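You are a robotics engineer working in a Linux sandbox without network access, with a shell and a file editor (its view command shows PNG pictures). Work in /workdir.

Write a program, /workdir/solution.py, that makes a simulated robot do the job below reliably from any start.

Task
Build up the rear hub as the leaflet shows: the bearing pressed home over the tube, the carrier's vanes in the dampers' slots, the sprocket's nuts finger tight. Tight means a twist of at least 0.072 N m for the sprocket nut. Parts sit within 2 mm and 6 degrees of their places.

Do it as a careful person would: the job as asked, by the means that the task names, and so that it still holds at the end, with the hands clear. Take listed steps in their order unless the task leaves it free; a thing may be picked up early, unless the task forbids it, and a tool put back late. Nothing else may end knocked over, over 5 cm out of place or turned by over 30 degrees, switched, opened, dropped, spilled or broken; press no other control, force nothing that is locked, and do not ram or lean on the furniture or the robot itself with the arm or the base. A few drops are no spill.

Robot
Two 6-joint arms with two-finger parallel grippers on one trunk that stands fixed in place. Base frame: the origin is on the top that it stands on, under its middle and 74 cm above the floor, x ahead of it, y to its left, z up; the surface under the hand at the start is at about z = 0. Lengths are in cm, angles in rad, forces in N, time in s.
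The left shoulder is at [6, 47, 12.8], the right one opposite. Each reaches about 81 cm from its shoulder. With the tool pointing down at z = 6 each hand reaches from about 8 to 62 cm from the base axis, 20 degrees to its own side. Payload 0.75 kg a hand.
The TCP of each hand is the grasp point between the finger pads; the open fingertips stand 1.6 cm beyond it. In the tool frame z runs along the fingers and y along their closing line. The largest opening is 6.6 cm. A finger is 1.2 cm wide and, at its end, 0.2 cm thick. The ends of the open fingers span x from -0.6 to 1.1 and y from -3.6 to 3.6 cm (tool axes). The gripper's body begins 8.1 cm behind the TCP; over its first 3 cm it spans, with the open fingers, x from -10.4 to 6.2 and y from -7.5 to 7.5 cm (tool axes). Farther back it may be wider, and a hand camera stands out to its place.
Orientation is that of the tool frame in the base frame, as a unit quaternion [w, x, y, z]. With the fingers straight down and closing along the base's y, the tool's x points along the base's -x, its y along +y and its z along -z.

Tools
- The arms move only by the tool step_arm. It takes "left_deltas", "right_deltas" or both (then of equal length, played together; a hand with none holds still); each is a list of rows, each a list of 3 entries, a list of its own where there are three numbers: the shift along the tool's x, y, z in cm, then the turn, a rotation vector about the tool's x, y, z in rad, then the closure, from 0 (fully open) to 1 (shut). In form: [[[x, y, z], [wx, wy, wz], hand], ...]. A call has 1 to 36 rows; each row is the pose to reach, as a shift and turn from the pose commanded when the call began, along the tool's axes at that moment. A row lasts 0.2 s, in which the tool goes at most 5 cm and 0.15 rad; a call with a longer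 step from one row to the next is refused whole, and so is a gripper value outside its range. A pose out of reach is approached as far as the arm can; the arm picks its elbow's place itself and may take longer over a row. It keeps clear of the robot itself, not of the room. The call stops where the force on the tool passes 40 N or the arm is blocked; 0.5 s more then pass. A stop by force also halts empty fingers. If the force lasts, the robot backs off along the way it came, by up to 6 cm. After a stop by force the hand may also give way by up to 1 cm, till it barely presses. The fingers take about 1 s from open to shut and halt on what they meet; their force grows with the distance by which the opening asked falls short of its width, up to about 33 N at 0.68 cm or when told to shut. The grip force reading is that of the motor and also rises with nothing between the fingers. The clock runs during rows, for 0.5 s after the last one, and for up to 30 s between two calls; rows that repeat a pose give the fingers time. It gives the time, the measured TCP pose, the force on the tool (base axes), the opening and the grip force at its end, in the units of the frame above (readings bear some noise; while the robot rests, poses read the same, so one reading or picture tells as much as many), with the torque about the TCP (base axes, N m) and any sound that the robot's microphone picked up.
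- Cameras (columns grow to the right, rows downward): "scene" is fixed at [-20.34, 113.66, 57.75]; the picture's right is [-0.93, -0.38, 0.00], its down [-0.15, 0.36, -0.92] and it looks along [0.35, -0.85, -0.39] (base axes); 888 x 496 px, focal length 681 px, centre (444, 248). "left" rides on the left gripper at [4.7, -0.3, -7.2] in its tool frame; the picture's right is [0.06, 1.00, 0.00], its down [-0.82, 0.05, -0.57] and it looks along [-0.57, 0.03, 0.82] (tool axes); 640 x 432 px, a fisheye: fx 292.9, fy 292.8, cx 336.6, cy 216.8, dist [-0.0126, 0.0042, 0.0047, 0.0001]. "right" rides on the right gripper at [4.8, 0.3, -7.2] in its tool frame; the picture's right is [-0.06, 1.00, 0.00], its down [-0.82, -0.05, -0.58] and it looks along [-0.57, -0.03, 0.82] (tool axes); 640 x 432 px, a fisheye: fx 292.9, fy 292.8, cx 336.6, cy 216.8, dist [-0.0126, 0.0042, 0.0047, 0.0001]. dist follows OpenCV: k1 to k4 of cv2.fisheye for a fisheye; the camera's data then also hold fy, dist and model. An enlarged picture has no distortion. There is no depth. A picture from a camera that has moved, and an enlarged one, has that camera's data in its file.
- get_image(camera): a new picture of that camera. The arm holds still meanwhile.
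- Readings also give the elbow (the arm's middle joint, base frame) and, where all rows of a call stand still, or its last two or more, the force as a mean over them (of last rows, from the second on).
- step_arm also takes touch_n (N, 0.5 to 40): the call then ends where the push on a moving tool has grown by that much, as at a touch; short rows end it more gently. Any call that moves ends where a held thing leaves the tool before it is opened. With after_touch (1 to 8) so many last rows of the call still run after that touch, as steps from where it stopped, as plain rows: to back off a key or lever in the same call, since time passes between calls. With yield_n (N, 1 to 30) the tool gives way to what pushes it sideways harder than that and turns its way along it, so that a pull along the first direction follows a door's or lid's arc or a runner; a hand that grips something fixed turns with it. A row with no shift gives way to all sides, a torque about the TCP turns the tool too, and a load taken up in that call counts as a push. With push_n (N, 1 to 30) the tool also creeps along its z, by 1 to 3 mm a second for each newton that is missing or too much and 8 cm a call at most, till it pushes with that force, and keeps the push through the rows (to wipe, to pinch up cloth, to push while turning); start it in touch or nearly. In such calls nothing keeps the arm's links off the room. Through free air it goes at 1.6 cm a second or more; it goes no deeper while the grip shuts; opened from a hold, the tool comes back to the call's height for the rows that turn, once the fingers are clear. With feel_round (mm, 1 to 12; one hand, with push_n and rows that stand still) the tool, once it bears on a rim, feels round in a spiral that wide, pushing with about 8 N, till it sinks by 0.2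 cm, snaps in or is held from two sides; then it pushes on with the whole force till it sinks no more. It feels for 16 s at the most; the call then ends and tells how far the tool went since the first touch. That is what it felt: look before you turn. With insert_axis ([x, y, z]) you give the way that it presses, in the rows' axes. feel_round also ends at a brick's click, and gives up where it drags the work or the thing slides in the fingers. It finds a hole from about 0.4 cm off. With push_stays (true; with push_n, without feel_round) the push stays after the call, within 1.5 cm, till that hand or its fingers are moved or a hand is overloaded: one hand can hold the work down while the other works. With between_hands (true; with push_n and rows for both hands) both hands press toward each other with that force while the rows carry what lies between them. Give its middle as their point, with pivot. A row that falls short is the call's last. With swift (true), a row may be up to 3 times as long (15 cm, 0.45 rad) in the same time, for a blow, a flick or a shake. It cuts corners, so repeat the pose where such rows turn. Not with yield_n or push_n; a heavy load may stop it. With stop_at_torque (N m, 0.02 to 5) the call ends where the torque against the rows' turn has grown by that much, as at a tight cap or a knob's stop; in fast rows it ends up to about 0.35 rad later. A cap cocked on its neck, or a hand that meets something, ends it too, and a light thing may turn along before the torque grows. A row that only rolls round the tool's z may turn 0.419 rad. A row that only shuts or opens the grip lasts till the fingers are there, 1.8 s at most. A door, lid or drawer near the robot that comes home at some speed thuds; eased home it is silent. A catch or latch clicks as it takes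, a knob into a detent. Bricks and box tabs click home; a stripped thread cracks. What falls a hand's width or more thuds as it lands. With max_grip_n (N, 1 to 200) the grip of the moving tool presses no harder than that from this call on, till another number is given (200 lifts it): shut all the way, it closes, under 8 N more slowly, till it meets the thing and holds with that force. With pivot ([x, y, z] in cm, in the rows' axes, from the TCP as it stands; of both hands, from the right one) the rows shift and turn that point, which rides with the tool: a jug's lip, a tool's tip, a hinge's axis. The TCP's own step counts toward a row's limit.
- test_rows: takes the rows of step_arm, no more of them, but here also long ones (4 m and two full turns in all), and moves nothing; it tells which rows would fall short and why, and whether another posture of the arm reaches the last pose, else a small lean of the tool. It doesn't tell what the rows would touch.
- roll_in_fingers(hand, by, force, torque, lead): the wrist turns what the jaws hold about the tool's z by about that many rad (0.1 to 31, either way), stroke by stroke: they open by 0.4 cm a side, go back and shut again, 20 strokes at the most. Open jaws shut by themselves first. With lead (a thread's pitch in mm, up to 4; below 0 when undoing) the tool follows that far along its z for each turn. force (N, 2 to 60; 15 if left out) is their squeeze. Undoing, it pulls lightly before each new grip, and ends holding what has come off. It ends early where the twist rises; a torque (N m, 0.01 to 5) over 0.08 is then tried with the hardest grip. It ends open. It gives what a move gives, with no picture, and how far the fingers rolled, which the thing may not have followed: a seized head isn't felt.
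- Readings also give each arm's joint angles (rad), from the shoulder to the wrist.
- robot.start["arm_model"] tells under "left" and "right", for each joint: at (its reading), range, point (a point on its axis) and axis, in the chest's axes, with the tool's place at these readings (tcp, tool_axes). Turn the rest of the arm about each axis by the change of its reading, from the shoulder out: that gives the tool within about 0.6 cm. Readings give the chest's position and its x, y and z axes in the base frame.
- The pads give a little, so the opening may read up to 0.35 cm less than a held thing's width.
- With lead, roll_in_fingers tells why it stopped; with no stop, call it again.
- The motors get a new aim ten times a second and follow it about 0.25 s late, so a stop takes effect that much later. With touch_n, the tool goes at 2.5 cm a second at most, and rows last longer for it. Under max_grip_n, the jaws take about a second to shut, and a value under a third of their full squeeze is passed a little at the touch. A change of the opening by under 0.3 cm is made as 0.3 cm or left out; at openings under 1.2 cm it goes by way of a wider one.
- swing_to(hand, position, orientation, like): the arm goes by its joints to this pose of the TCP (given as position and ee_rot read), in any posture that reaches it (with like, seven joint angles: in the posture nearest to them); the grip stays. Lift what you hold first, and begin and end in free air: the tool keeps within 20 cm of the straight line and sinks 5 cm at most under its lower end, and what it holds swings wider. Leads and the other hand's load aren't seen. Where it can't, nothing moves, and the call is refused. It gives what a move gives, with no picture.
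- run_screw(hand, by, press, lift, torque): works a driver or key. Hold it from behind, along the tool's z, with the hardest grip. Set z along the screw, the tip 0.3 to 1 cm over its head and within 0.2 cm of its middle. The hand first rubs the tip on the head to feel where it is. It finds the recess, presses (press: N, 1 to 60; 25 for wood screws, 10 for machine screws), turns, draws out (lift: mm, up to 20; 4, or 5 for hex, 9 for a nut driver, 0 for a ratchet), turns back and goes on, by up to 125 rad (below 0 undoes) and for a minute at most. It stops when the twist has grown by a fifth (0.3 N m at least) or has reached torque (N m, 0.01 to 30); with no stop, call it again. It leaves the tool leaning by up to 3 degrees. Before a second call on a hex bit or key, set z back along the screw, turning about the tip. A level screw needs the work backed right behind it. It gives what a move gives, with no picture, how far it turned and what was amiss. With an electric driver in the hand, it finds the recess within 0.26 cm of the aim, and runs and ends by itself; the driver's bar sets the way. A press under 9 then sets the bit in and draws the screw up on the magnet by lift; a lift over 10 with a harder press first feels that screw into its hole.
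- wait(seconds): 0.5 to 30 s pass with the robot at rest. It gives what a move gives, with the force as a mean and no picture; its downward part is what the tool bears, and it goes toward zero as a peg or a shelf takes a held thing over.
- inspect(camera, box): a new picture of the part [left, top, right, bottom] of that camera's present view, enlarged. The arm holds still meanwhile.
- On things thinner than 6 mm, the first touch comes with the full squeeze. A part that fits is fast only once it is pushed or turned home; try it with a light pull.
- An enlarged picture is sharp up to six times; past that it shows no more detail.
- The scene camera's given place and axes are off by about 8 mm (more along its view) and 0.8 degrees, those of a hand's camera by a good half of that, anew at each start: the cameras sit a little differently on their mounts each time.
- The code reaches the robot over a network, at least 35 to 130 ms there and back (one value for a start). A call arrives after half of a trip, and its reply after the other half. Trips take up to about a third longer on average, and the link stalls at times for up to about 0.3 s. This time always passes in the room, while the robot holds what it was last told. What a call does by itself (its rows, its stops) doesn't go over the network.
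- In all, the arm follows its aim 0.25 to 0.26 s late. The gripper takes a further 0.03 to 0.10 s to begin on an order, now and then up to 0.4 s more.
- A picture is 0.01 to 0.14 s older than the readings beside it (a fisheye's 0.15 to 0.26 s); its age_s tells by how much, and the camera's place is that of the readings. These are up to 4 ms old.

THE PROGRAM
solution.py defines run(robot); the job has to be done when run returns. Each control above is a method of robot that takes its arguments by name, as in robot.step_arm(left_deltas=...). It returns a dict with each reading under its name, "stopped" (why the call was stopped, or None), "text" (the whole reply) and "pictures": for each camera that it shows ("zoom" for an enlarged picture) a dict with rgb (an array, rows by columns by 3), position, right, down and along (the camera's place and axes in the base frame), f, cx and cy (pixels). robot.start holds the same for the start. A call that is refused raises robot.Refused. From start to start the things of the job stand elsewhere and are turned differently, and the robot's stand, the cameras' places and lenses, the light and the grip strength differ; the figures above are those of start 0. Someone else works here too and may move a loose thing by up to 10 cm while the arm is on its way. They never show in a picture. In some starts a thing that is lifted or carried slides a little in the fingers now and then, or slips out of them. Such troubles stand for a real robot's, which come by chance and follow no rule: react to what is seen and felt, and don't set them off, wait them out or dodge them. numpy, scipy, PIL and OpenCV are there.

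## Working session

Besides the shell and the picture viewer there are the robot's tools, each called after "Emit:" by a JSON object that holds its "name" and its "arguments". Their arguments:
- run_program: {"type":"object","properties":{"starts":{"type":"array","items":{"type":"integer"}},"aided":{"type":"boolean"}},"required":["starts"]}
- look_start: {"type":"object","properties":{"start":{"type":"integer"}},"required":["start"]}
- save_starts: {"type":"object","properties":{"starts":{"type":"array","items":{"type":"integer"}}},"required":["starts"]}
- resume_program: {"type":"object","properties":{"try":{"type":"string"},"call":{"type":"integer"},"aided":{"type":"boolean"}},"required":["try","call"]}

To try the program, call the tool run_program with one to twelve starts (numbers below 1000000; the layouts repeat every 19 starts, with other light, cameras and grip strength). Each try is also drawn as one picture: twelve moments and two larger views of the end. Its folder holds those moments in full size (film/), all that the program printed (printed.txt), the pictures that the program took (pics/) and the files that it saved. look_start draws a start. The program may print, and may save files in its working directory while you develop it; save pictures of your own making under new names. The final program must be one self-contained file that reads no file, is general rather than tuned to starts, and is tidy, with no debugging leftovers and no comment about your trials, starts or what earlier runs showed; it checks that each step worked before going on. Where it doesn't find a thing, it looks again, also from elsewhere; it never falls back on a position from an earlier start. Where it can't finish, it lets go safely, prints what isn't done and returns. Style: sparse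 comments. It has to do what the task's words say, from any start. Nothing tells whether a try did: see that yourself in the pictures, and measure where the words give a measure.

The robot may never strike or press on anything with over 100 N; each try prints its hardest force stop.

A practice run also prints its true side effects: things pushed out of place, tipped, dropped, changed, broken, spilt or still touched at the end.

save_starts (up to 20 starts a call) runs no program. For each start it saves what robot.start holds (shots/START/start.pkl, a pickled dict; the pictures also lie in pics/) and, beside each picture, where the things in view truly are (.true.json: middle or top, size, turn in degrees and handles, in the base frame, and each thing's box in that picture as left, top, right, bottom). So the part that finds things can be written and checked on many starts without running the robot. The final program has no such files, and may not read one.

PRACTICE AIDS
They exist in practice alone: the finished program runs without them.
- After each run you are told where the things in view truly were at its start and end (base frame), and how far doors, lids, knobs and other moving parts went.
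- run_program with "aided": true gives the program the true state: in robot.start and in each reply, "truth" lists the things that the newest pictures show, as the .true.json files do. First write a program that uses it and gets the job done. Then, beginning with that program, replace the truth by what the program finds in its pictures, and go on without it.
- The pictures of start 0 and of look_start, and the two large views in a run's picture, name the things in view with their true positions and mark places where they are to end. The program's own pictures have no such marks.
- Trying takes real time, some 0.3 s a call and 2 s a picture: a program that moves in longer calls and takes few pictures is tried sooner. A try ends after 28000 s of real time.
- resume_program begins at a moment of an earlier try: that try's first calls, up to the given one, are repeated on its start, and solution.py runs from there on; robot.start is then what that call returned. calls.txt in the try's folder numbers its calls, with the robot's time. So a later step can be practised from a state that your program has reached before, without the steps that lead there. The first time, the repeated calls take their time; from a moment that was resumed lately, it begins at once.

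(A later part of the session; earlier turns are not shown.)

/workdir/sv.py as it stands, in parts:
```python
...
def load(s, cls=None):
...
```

Emit:
{"name": "run_program", "arguments": {"starts": [240,241,242,243,244,245,246,250,257,248], "aided": true}}

```text
start 240: the program ran to its end; ended at 584 s after 347 calls; force stops 0; side effects: none; picture: runs/029_start240/film.png
truly, at the start (base frame, cm): rear wheel hub middle [32.9, 3.6, 3.5], turned 92.0 degrees; distance tube middle [31.1, -33.2, 2.4], turned -149.0 degrees; rubber damper middle [45.7, -34.7, 1.2], turned 89.0 degrees; rubber damper middle [19.6, -13.0, 1.2], turned -8.0 degrees; rubber damper middle [21.0, -29.3, 1.2], turned -55.0 degrees; rubber damper middle [40.5, -40.8, 1.2], turned 89.0 degrees; sprocket carrier middle [31.9, -15.6, 2.3], turned -78.0 degrees; rear sprocket middle [34.5, 21.0, 2.5], turned -90.0 degrees; wheel bearing middle [20.3, 0.4, 0.6], turned 46.0 degrees; sprocket nut middle [15.7, 22.7, 0.5], turned -117.0 degrees; sprocket nut middle [14.8, 1.0, 0.5], turned 144.0 degrees; sprocket nut middle [34.6, 28.4, 0.5], turned 147.0 degrees; sprocket nut middle [21.9, 6.4, 0.5], turned -68.0 degrees; leaflet middle [57.5, -6.3, 13.3], turned -80.0 degrees
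truly, at the end (base frame, cm): rear wheel hub middle [24.3, -1.1, 3.5], turned 96.0 degrees; distance tube middle [26.3, -4.9, 6.3], turned -95.0 degrees; rubber damper middle [19.9, -2.1, 7.0], turned -9.0 degrees; rubber damper middle [17.8, -10.4, 1.2], turned -48.0 degrees; rubber damper middle [23.8, -0.7, 8.8], turned -123.0 degrees; rubber damper middle [40.5, -40.8, 1.2], turned 89.0 degrees; sprocket carrier middle [14.3, -20.8, 2.3], turned 61.0 degrees; rear sprocket middle [34.5, 21.0, 2.5], turned -90.0 degrees; wheel bearing middle [23.5, -5.2, 6.9], turned 74.0 degrees; sprocket nut middle [15.7, 22.7, 0.5], turned -117.0 degrees; sprocket nut middle [11.8, 12.0, 0.5], turned 120.0 degrees; sprocket nut middle [34.6, 28.4, 0.5], turned 147.0 degrees; sprocket nut middle [14.4, -7.4, 0.5], turned -142.0 degrees; leaflet middle [57.5, -6.3, 13.3], turned -80.0 degrees
stage 0 7
calls 347 hitches 0

start 241: the program ran to its end; ended at 455 s after 266 calls; force stops 0; side effects: none; picture: runs/029_start241/film.png
truly, at the start (base frame, cm): rear wheel hub middle [19.3, -0.2, 3.5], turned 176.0 degrees; rubber damper middle [47.4, -37.0, 1.2], turned -77.0 degrees; rubber damper middle [35.0, -36.6, 1.2], turned -162.0 degrees; rubber damper middle [41.1, -18.0, 1.2], turned 111.0 degrees; rubber damper middle [23.7, -30.5, 1.2], turned -132.0 degrees; sprocket carrier middle [44.3, -2.8, 2.3], turned -151.0 degrees; rear sprocket middle [39.5, 26.0, 2.5], turned -90.0 degrees; wheel bearing middle [21.9, -13.5, 0.6], turned -117.0 degrees; sprocket nut middle [23.4, 25.9, 0.5], turned 176.0 degrees; sprocket nut middle [42.7, 40.9, 0.5], turned 16.0 degrees; sprocket nut middle [27.1, 26.6, 0.5], turned 117.0 degrees;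 sprocket nut middle [26.1, 32.8, 0.5], turned 144.0 degrees; leaflet middle [67.2, 6.6, 13.3], turned -90.0 degrees
truly, at the end (base frame, cm): rear wheel hub middle [19.3, -0.2, 3.5], turned 176.0 degrees; distance tube middle [22.6, -16.5, 0.8], turned -82.0 degrees; rubber damper middle [23.1, -0.6, 5.8], turned -4.0 degrees; rubber damper middle [7.6, -3.9, 1.8], turned -99.0 degrees; rubber damper middle [15.4, 0.0, 5.8], turned 175.0 degrees; rubber damper middle [17.3, 0.0, 8.4], turned -34.0 degrees; sprocket carrier middle [17.1, -8.0, 6.0], turned -135.0 degrees; rear sprocket middle [39.5, 26.0, 2.5], turned -90.0 degrees; wheel bearing middle [9.7, -7.6, 0.6], turned 33.0 degrees; sprocket nut middle [23.4, 25.9, 0.5], turned 176.0 degrees; sprocket nut middle [8.6, 5.8, 0.5], turned -41.0 degrees; sprocket nut middle [27.1, 26.6, 0.5], turned 117.0 degrees; sprocket nut middle [26.1, 32.8, 0.5], turned 144.0 degrees
stage 1 6
calls 266 hitches 0

start 242: the program ran to its end; ended at 381 s after 216 calls; force stops 0; side effects: none; picture: runs/029_start242/film.png
truly, at the start (base frame, cm): rear wheel hub middle [25.8, -7.9, 3.5], turned 112.0 degrees; distance tube middle [16.9, -21.1, 2.4], turned 180.0 degrees; rubber damper middle [24.0, -38.6, 1.2], turned -100.0 degrees; rubber damper middle [36.2, -39.9, 1.2], turned -42.0 degrees; rubber damper middle [20.6, -47.1, 1.2], turned 106.0 degrees; rubber damper middle [37.6, -59.9, 1.2], turned -14.0 degrees; sprocket carrier middle [34.2, -25.8, 2.3], turned 178.0 degrees; rear sprocket middle [34.5, 11.0, 2.5], turned -90.0 degrees; wheel bearing middle [5.5, -26.6, 0.6], turned -72.0 degrees; sprocket nut middle [22.8, 16.6, 0.5], turned 21.0 degrees; sprocket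 nut middle [18.8, 25.5, 0.5], turned -95.0 degrees; sprocket nut middle [39.4, -13.5, 0.5], turned 166.0 degrees; sprocket nut middle [40.2, -3.0, 0.5], turned -93.0 degrees; leaflet middle [54.4, -6.5, 13.3], turned -90.0 degrees
truly, at the end (base frame, cm): rear wheel hub middle [23.7, -2.1, 3.5], turned 110.0 degrees; distance tube middle [23.3, -1.3, 7.5], turned 168.0 degrees; rubber damper middle [28.2, -3.9, 7.2], turned -15.0 degrees; rubber damper middle [36.2, -39.9, 1.2], turned -42.0 degrees; rubber damper middle [22.5, -38.2, 1.2], turned 102.0 degrees; sprocket carrier middle [27.1, -9.5, 6.5], turned -160.0 degrees; rear sprocket middle [34.5, 11.0, 2.5], turned -90.0 degrees; wheel bearing middle [28.2, -3.8, 9.0], turned -70.0 degrees; sprocket nut middle [22.8, 16.6, 0.5], turned 21.0 degrees; sprocket nut middle [18.8, 25.5, 0.5], turned -95.0 degrees; sprocket nut middle [38.6, -9.0, 0.5], turned 135.0 degrees; sprocket nut middle [40.2, -3.0, 0.5], turned -93.0 degrees; leaflet middle [54.4, -6.5, 13.3], turned -90.0 degrees
stage 0 5
calls 216 hitches 2

start 243: the program ran to its end; ended at 511 s after 294 calls; force stops 0; side effects: none; picture: runs/029_start243/film.png
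truly, at the start (base frame, cm): rear wheel hub middle [34.0, 0.1, 3.5], turned 90.0 degrees; distance tube middle [26.3, 10.5, 2.4], turned -97.0 degrees; rubber damper middle [40.8, -31.4, 1.2], turned 115.0 degrees; rubber damper middle [17.8, -31.9, 1.2], turned 69.0 degrees; rubber damper middle [11.7, -13.9, 1.2], turned 96.0 degrees; rubber damper middle [38.1, -41.0, 1.2], turned -53.0 degrees; sprocket carrier middle [40.0, -18.4, 2.3], turned 83.0 degrees; rear sprocket middle [39.5, 21.0, 2.5], turned -90.0 degrees; wheel bearing middle [48.4, -5.9, 0.6], turned 140.0 degrees; sprocket nut middle [23.1, 27.7, 0.5], turned -107.0 degrees; sprocket nut middle [18.3, 9.3, 0.5], turned 147.0 degrees; sprocket nut middle [22.7, -0.6, 0.5], turned -95.0 degrees; sprocket nut middle [47.1, 1.9, 0.5], turned 151.0 degrees; leaflet middle [67.4, 5.9, 13.3], turned -91.0 degrees
truly, at the end (base frame, cm): 
stage 0 7
calls 294 hitches 1

start 244: the program ran to its end; ended at 562 s after 330 calls; force stops 0; side effects: none; picture: runs/029_start244/film.png
truly, at the start (base frame, cm): rear wheel hub middle [31.7, 10.5, 3.5], turned -91.0 degrees; distance tube middle [46.1, 17.4, 2.4], turned -43.0 degrees; rubber damper middle [31.4, -38.8, 1.2], turned -91.0 degrees; rubber damper middle [29.3, -13.2, 1.2], turned -50.0 degrees; rubber damper middle [35.7, -27.5, 1.2], turned -150.0 degrees; rubber damper middle [59.6, -26.0, 1.2], turned -37.0 degrees; sprocket carrier middle [43.0, -8.2, 2.3], turned -88.0 degrees; rear sprocket middle [39.5, 31.0, 2.5], turned -90.0 degrees; wheel bearing middle [14.7, -8.4, 0.6], turned 29.0 degrees; sprocket nut middle [20.7, 12.4, 0.5], turned -149.0 degrees; sprocket nut middle [21.0,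 31.5, 0.5], turned 105.0 degrees; sprocket nut middle [44.9, 46.3, 0.5], turned -72.0 degrees; sprocket nut middle [9.1, 29.2, 0.5], turned -98.0 degrees; leaflet middle [64.6, 9.3, 13.3], turned -94.0 degrees
truly, at the end (base frame, cm): 
stage 1 6
calls 330 hitches 2

start 245: the program ran to its end; ended at 703 s after 419 calls; force stops 0; side effects: none; picture: runs/029_start245/film.png
truly, at the start (base frame, cm): rear wheel hub middle [27.1, 7.1, 3.5], turned -6.0 degrees; distance tube middle [17.5, 18.7, 2.4], turned -109.0 degrees; rubber damper middle [52.3, -38.6, 1.2], turned 159.0 degrees; rubber damper middle [25.2, -34.0, 1.2], turned -123.0 degrees; rubber damper middle [35.9, -32.9, 1.2], turned 10.0 degrees; rubber damper middle [21.9, -23.5, 1.2], turned 176.0 degrees; sprocket carrier middle [40.9, -18.3, 2.3], turned -94.0 degrees; rear sprocket middle [39.5, 26.0, 2.5], turned -90.0 degrees; wheel bearing middle [22.8, -8.8, 0.6], turned -60.0 degrees; sprocket nut middle [21.4, 37.6, 0.5], turned 116.0 degrees; sprocket nut middle [14.9, 7.0, 0.5], turned 78.0 degrees; sprocket nut middle [52.7, 23.5, 0.5], turned 93.0 degrees; sprocket nut middle [25.8, 23.1, 0.5], turned 143.0 degrees; leaflet middle [61.7, -1.5, 13.3], turned -87.0 degrees
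truly, at the end (base frame, cm): rear wheel hub middle [25.1, -1.8, 3.5], turned -13.0 degrees; distance tube middle [17.5, 18.7, 2.4], turned -109.0 degrees; rubber damper middle [19.4, -0.3, 9.5], turned 165.0 degrees; rubber damper middle [13.1, -8.6, 1.2], turned -63.0 degrees; rubber damper middle [28.9, -2.7, 5.8], turned -13.0 degrees; rubber damper middle [21.5, -1.0, 5.8], turned 168.0 degrees; sprocket carrier middle [25.3, -1.9, 7.7], turned -103.0 degrees; rear sprocket middle [25.2, -1.9, 8.0], turned 166.0 degrees; wheel bearing middle [13.3, -16.4, 0.6], turned -61.0 degrees; sprocket nut middle [25.1, 3.4, 8.4], turned 0.0 degrees; sprocket nut middle [21.6, 3.9, 8.8], turned 75.0 degrees; sprocket nut middle [21.4, -1.1, 8.8], turned -83.0 degrees; sprocket nut middle [27.3, 2.4, 8.5], turned 150.0 degrees
stage 3 6
calls 419 hitches 2

start 246: the program ran to its end; ended at 563 s after 314 calls; force stops 0; side effects: none; picture: runs/029_start246/film.png
truly, at the start (base frame, cm): rear wheel hub middle [40.1, -2.6, 3.5], turned -9.0 degrees; distance tube middle [33.2, -47.1, 2.4], turned -108.0 degrees; rubber damper middle [14.5, -12.7, 1.2], turned 136.0 degrees; rubber damper middle [24.7, -25.1, 1.2], turned -34.0 degrees; rubber damper middle [41.4, -37.0, 1.2], turned 85.0 degrees; rubber damper middle [24.8, -36.9, 1.2], turned 158.0 degrees; sprocket carrier middle [41.9, -20.2, 2.3], turned -6.0 degrees; rear sprocket middle [39.5, 16.0, 2.5], turned -90.0 degrees; wheel bearing middle [42.6, -53.1, 0.6], turned 18.0 degrees; sprocket nut middle [22.5, -3.5, 0.5], turned -87.0 degrees; sprocket nut middle [23.6, 4.1, 0.5], turned -121.0 degrees; sprocket nut middle [9.1, 10.2, 0.5], turned 53.0 degrees; sprocket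 nut middle [26.9, -2.7, 0.5], turned 166.0 degrees; leaflet middle [65.8, -7.4, 13.3], turned -86.0 degrees
truly, at the end (base frame, cm): rear wheel hub middle [20.8, 0.2, 3.5], turned -20.0 degrees; distance tube middle [16.6, 2.7, 6.4], turned -57.0 degrees; rubber damper middle [8.4, -7.7, 1.8], turned 137.0 degrees; rubber damper middle [24.7, -25.1, 1.2], turned -34.0 degrees; rubber damper middle [15.9, -0.7, 7.4], turned 130.0 degrees; rubber damper middle [12.8, -14.0, 1.2], turned 178.0 degrees; sprocket carrier middle [26.9, -6.6, 6.0], turned 42.0 degrees; rear sprocket middle [39.5, 16.0, 2.5], turned -90.0 degrees; wheel bearing middle [24.4, -4.1, 6.6], turned 75.0 degrees; sprocket nut middle [16.2, -22.0, 0.5], turned -81.0 degrees; sprocket nut middle [10.8, 13.6, 0.8], turned -144.0 degrees; sprocket nut middle [9.1, 10.2, 0.5], turned 53.0 degrees; sprocket nut middle [29.8, -17.9, 0.5], turned 136.0 degrees
stage 0 7
calls 314 hitches 2

start 250: the program ran to its end; ended at 523 s after 306 calls; force stops 0; side effects: none; picture: runs/029_start250/film.png
truly, at the start (base frame, cm): rear wheel hub middle [38.1, -6.7, 3.5], turned -86.0 degrees; distance tube middle [18.9, -40.2, 2.4], turned -139.0 degrees; rubber damper middle [21.2, -12.0, 1.2], turned 30.0 degrees; rubber damper middle [13.7, -27.3, 1.2], turned -137.0 degrees; rubber damper middle [32.1, -44.4, 1.2], turned 145.0 degrees; rubber damper middle [43.1, -42.6, 1.2], turned -24.0 degrees; sprocket carrier middle [32.1, -26.4, 2.3], turned -88.0 degrees; rear sprocket middle [34.5, 11.0, 2.5], turned -90.0 degrees; wheel bearing middle [20.4, 7.0, 0.6], turned -113.0 degrees; sprocket nut middle [44.0, 12.6, 0.5], turned 75.0 degrees; sprocket nut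 middle [18.7, -4.5, 0.5], turned 8.0 degrees; sprocket nut middle [14.1, -17.6, 0.5], turned 151.0 degrees; sprocket nut middle [36.5, 23.5, 0.5], turned -96.0 degrees; leaflet middle [57.5, -12.7, 13.3], turned -92.0 degrees
truly, at the end (base frame, cm): rear wheel hub middle [19.9, -1.4, 3.5], turned -88.0 degrees; distance tube middle [15.8, -2.1, 7.0], turned -88.0 degrees; rubber damper middle [20.3, -6.9, 7.5], turned 21.0 degrees; rubber damper middle [40.4, -15.7, 1.2], turned -89.0 degrees; rubber damper middle [11.7, -12.4, 1.2], turned -10.0 degrees; rubber damper middle [43.1, -42.6, 1.2], turned -24.0 degrees; sprocket carrier middle [26.0, -19.9, 2.3], turned 71.0 degrees; rear sprocket middle [34.5, 11.0, 2.5], turned -90.0 degrees; wheel bearing middle [17.0, 2.2, 6.6], turned -118.0 degrees; sprocket nut middle [44.0, 12.6, 0.5], turned 75.0 degrees; sprocket nut middle [11.8, 12.0, 0.5], turned 1.0 degrees; sprocket nut middle [11.8, 5.7, 0.8], turned -142.0 degrees; sprocket nut middle [36.5, 23.5, 0.5], turned -96.0 degrees; leaflet middle [57.5, -12.7, 13.3], turned -92.0 degrees
stage 0 7
calls 306 hitches 0

start 257: the program ran to its end; ended at 524 s after 291 calls; force stops 0; side effects: none; picture: runs/029_start257/film.png
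truly, at the start (base frame, cm): rear wheel hub middle [13.7, 13.1, 3.5], turned 103.0 degrees; distance tube middle [34.7, -44.5, 2.4], turned 24.0 degrees; rubber damper middle [20.7, -5.0, 1.2], turned 152.0 degrees; rubber damper middle [8.9, -8.2, 1.2], turned -148.0 degrees; rubber damper middle [50.5, -38.1, 1.2], turned -7.0 degrees; rubber damper middle [20.6, -25.7, 1.2], turned -124.0 degrees; sprocket carrier middle [39.3, -23.9, 2.3], turned 5.0 degrees; rear sprocket middle [39.5, 16.0, 2.5], turned -90.0 degrees; wheel bearing middle [36.8, -36.1, 0.6], turned 48.0 degrees; sprocket nut middle [29.1, 22.2, 0.5], turned 35.0 degrees; sprocket nut middle [45.3, 0.3, 0.5], turned 111.0 degrees; sprocket nut middle [32.7, 1.6, 0.5], turned -99.0 degrees; sprocket nut middle [22.9, 25.4, 0.5], turned 100.0 degrees; leaflet middle [65.4, -15.5, 13.3], turned -90.0 degrees
truly, at the end (base frame, cm): rear wheel hub middle [20.6, 1.5, 3.5], turned 104.0 degrees; distance tube middle [23.2, -1.8, 6.2], turned 124.0 degrees; rubber damper middle [36.7, -15.3, 1.2], turned -83.0 degrees; rubber damper middle [22.0, 6.5, 7.2], turned -125.0 degrees; rubber damper middle [17.6, -6.2, 1.4], turned 66.0 degrees; rubber damper middle [20.6, -25.7, 1.2], turned -124.0 degrees; sprocket carrier middle [16.8, -8.1, 4.9], turned 19.0 degrees; rear sprocket middle [39.5, 16.0, 2.5], turned -90.0 degrees; wheel bearing middle [16.7, -0.1, 5.9], turned 98.0 degrees; sprocket nut middle [29.1, 22.2, 0.5], turned 35.0 degrees; sprocket nut middle [45.3, 0.3, 0.5], turned 111.0 degrees; sprocket nut middle [33.5, 28.0, 0.5], turned -75.0 degrees; sprocket nut middle [26.7, 10.5, 0.5], turned 79.0 degrees
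stage 0 7
calls 291 hitches 0

start 248: the program ran to its end; ended at 565 s after 346 calls; force stops 0; side effects: none; picture: runs/029_start248/film.png
truly, at the start (base frame, cm): rear wheel hub middle [29.2, 9.0, 3.5], turned -88.0 degrees; distance tube middle [15.8, 1.5, 2.4], turned -160.0 degrees; rubber damper middle [10.2, -20.0, 1.2], turned -155.0 degrees; rubber damper middle [7.1, -9.9, 1.2], turned 23.0 degrees; rubber damper middle [42.2, -19.3, 1.2], turned -36.0 degrees; rubber damper middle [35.6, -28.7, 1.2], turned -87.0 degrees; sprocket carrier middle [27.7, -12.7, 2.3], turned -77.0 degrees; rear sprocket middle [29.5, 26.0, 2.5], turned -90.0 degrees; wheel bearing middle [19.6, -34.3, 0.6], turned -117.0 degrees; sprocket nut middle [8.4, 32.2, 0.5], turned -35.0 degrees; sprocket nut middle [7.0, 5.1, 0.5], turned 94.0 degrees; sprocket nut middle [10.9, 8.5, 0.5], turned 78.0 degrees; sprocket nut middle [19.9, 36.7, 0.5], turned -11.0 degrees
truly, at the end (base frame, cm): rear wheel hub middle [19.7, 1.2, 3.5], turned -98.0 degrees; distance tube middle [15.6, 21.5, 2.4], turned -160.0 degrees; rubber damper middle [38.8, -15.6, 1.2], turned -142.0 degrees; rubber damper middle [20.7, -15.8, 1.2], turned 60.0 degrees; sprocket carrier middle [19.6, 1.3, 7.7], turned -97.0 degrees; rear sprocket middle [19.6, 1.3, 8.0], turned 172.0 degrees; wheel bearing middle [19.6, -34.3, 0.6], turned -117.0 degrees; sprocket nut middle [14.2, 1.6, 8.4], turned -90.0 degrees; sprocket nut middle [7.0, 5.1, 0.5], turned 94.0 degrees; sprocket nut middle [22.2, 2.8, 8.9], turned 54.0 degrees; sprocket nut middle [22.0, 5.2, 8.8], turned -37.0 degrees; leaflet middle [52.5, 7.6, 13.3], turned -89.0 degrees
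stage 3 5
calls 346 hitches 0
```

```bash
cd /workdir
cp -r src src_v2; grep -h "DROP" runs/029*/trace.txt | awk '{print $3,$4,$8,$9,$13}' | sort | paste -sd'|' | cut -c1-2600; echo; grep -h -A1 "feel" runs/029*/trace.txt | cut -c1-130 | grep -v "^--" | head -24
python3 - <<'E'
import pickle,glob,cv2,numpy as np
ims=[]
for f in sorted(glob.glob('runs/029*/drops.pkl')):
    for i,d in enumerate(pickle.load(open(f,'rb'))):
        if d['views'] and f[14:17] in('240','241','245','246','257'):
            im=cv2.resize(d['views'][0]['rgb'][60:500,100:540,::-1],(260,260),interpolation=cv2.INTER_AREA)
            cv2.putText(im,f[14:17]+' %d '%i+d['shape'],(3,14),0,0.5,(0,255,255),1); ims.append(im)
ims+= [ims[0]*0]*(-len(ims)%7)
cv2.imwrite('tmp/a.png',np.vstack([np.hstack(ims[i:i+7]) for i in range(0,len(ims),7)]))
E
```

```text
bearing 4 z[-0.6, 4.3] 90|bearing 4 z[0.0, 1.2] 180|bearing 4 z[4.2, 8.1] 40|bearing 4 z[4.3, 7.7] 149|bearing 4 z[4.5, 9.3] 52|bearing 4 z[6.0, 7.2] 0|bearing 4 z[6.0, 7.2] 0|bearing 4 z[8.4, 9.6] 0|carrier 4 z[-1.0, 13.0] 51|carrier 4 z[-1.2, 14.1] 66|carrier 4 z[-2.0, 11.7] 33|carrier 4 z[-2.2, 14.3] 52|carrier 4 z[0.0, 4.6] 0|carrier 4 z[0.0, 4.6] 180|carrier 4 z[0.0, 4.6] 180|carrier 4 z[0.0, 4.6] 180|damper 4 z[0.0, 2.9] 9|damper 4 z[4.6, 7.0] 0|damper 4 z[4.6, 7.0] 0|damper 4 z[4.7, 9.5] 157|damper 4 z[4.7, 9.5] 157|damper 4 z[5.3, 9.7] 15|damper 4 z[5.4, 9.7] 14|damper 4 z[5.5, 9.9] 15|damper 4 z[5.5, 9.9] 15|damper 4 z[5.7, 10.0] 15|damper 4 z[5.7, 10.0] 15|damper 4 z[5.7, 9.1] 7|damper 4 z[5.8, 10.1] 15|damper 4 z[5.8, 10.2] 14|damper 4 z[5.8, 10.2] 14|damper 4 z[6.0, 8.4] 0|damper 4 z[6.0, 8.4] 0|damper 4 z[6.0, 8.4] 0|damper 4 z[6.9, 13.0] 28|damper 4 z[7.1, 9.5] 0|damper 4 z[7.1, 9.5] 0|damper 4 z[7.8, 12.8] 40|damper 4 z[8.3, 10.7] 0|damper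 4 z[9.6, 13.9] 14|nut 4 z[-0.3, 1.9] 90|nut 4 z[-0.4, 1.9] 90|nut 4 z[-0.4, 1.9] 90|nut 4 z[0.0, 1.1] 0|nut 4 z[0.0, 1.1] 0|nut 4 z[0.0, 1.1] 0|nut 4 z[0.0, 1.1] 180|nut 4 z[0.0, 1.5] 90|nut 4 z[7.3, 9.5] 90|nut 4 z[7.3, 9.5] 90|nut 4 z[7.7, 9.3] 28|nut 4 z[8.2, 9.7] 11|nut 4 z[8.3, 9.3] 0|nut 4 z[8.3, 9.3] 0|nut 4 z[8.3, 9.3] 0|tube 4 z[-0.2, 1.9] 90|tube 4 z[-0.3, 2.0] 90|tube 4 z[0.0, 1.6] 90|tube 4 z[4.3, 8.6] 62|tube 4 z[4.4, 8.5] 63|tube 4 z[4.6, 9.4] 0|tube 4 z[4.6, 9.4] 0|tube 4 z[7.1, 11.9] 0

 225    feel z 6.61 : it sank and bears again, or is held from two sides; the commanded pose is now t
 227 STEP 4 t 370
 280    feel z 8.44  it sank and bears again, or is held from two sides; the commanded pose is now th
 282  GRASP nut left (21.23 37.76 0.00 | -3.4 tilt 0.0) span 18 cost 0.0 q5 0.0
 150    feel z 7.25 : it sank and bears again, or is held from two sides; the commanded pose is now t
 152 STEP 3 t 257
 237    feel z 8.36  it sank and bears again, or is held from two sides; the commanded pose is now th
 239  GRASP nut left (20.39 36.80 0.00 | 51.9 tilt 0.0) span 18 cost 0.0 q5 0.0
```

View /workdir/tmp/a.png

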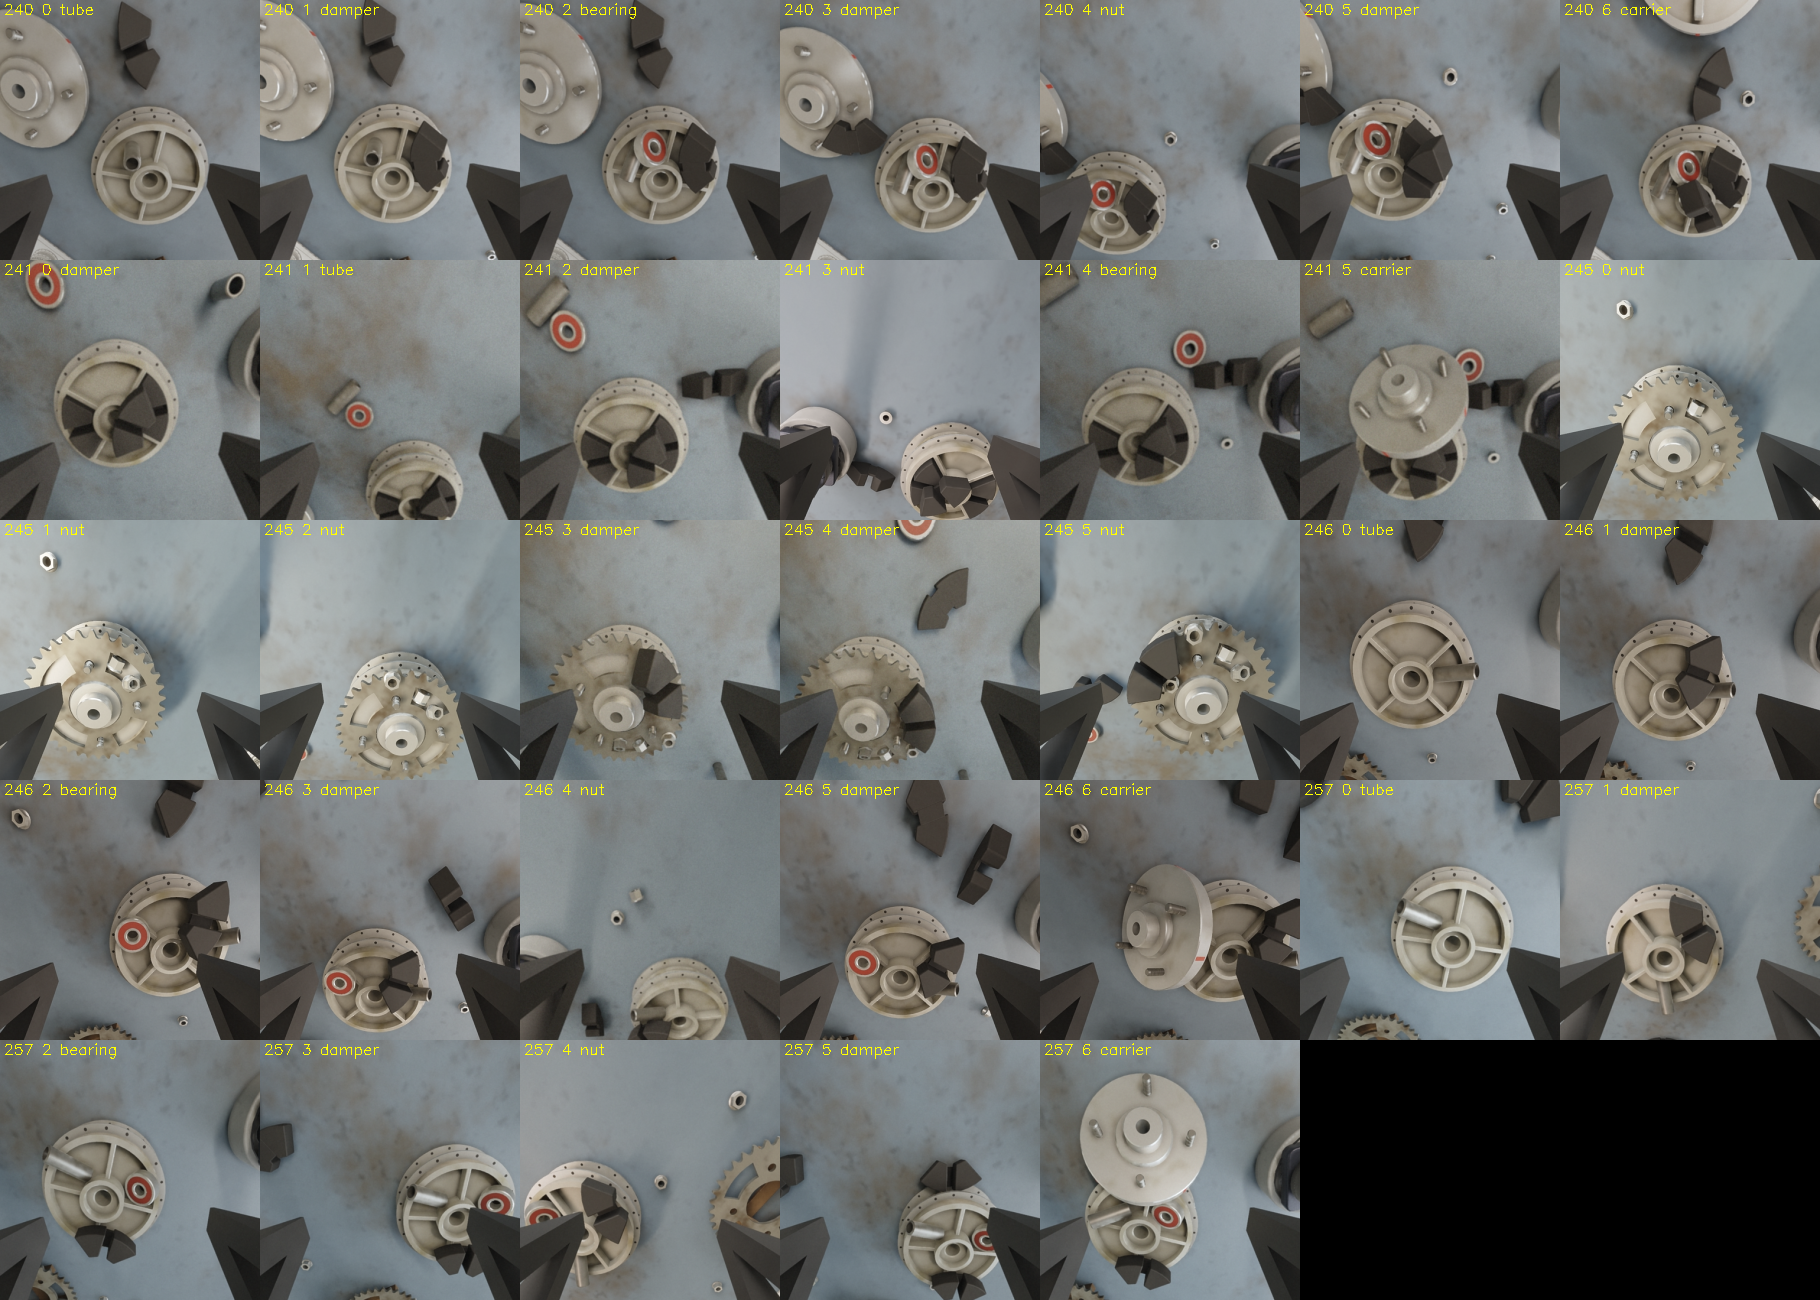

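```bash
cd /workdir && wc -l src/*.py && cat mk.sh
```

```text
  255 src/a_geom.py
  167 src/b_view.py
   77 src/c_kin.py
  193 src/d_arm.py
   37 src/e_cal.py
  159 src/f_table.py
   40 src/g_grips.py
  239 src/h_bench.py
  346 src/i_job.py
 1513 total
#!/bin/bash
# mk.sh extra...  builds solution.py from src + extras
cd /workdir; cat src/[a-y]_*.py "$@" > solution.py; python3 -m py_compile solution.py
```

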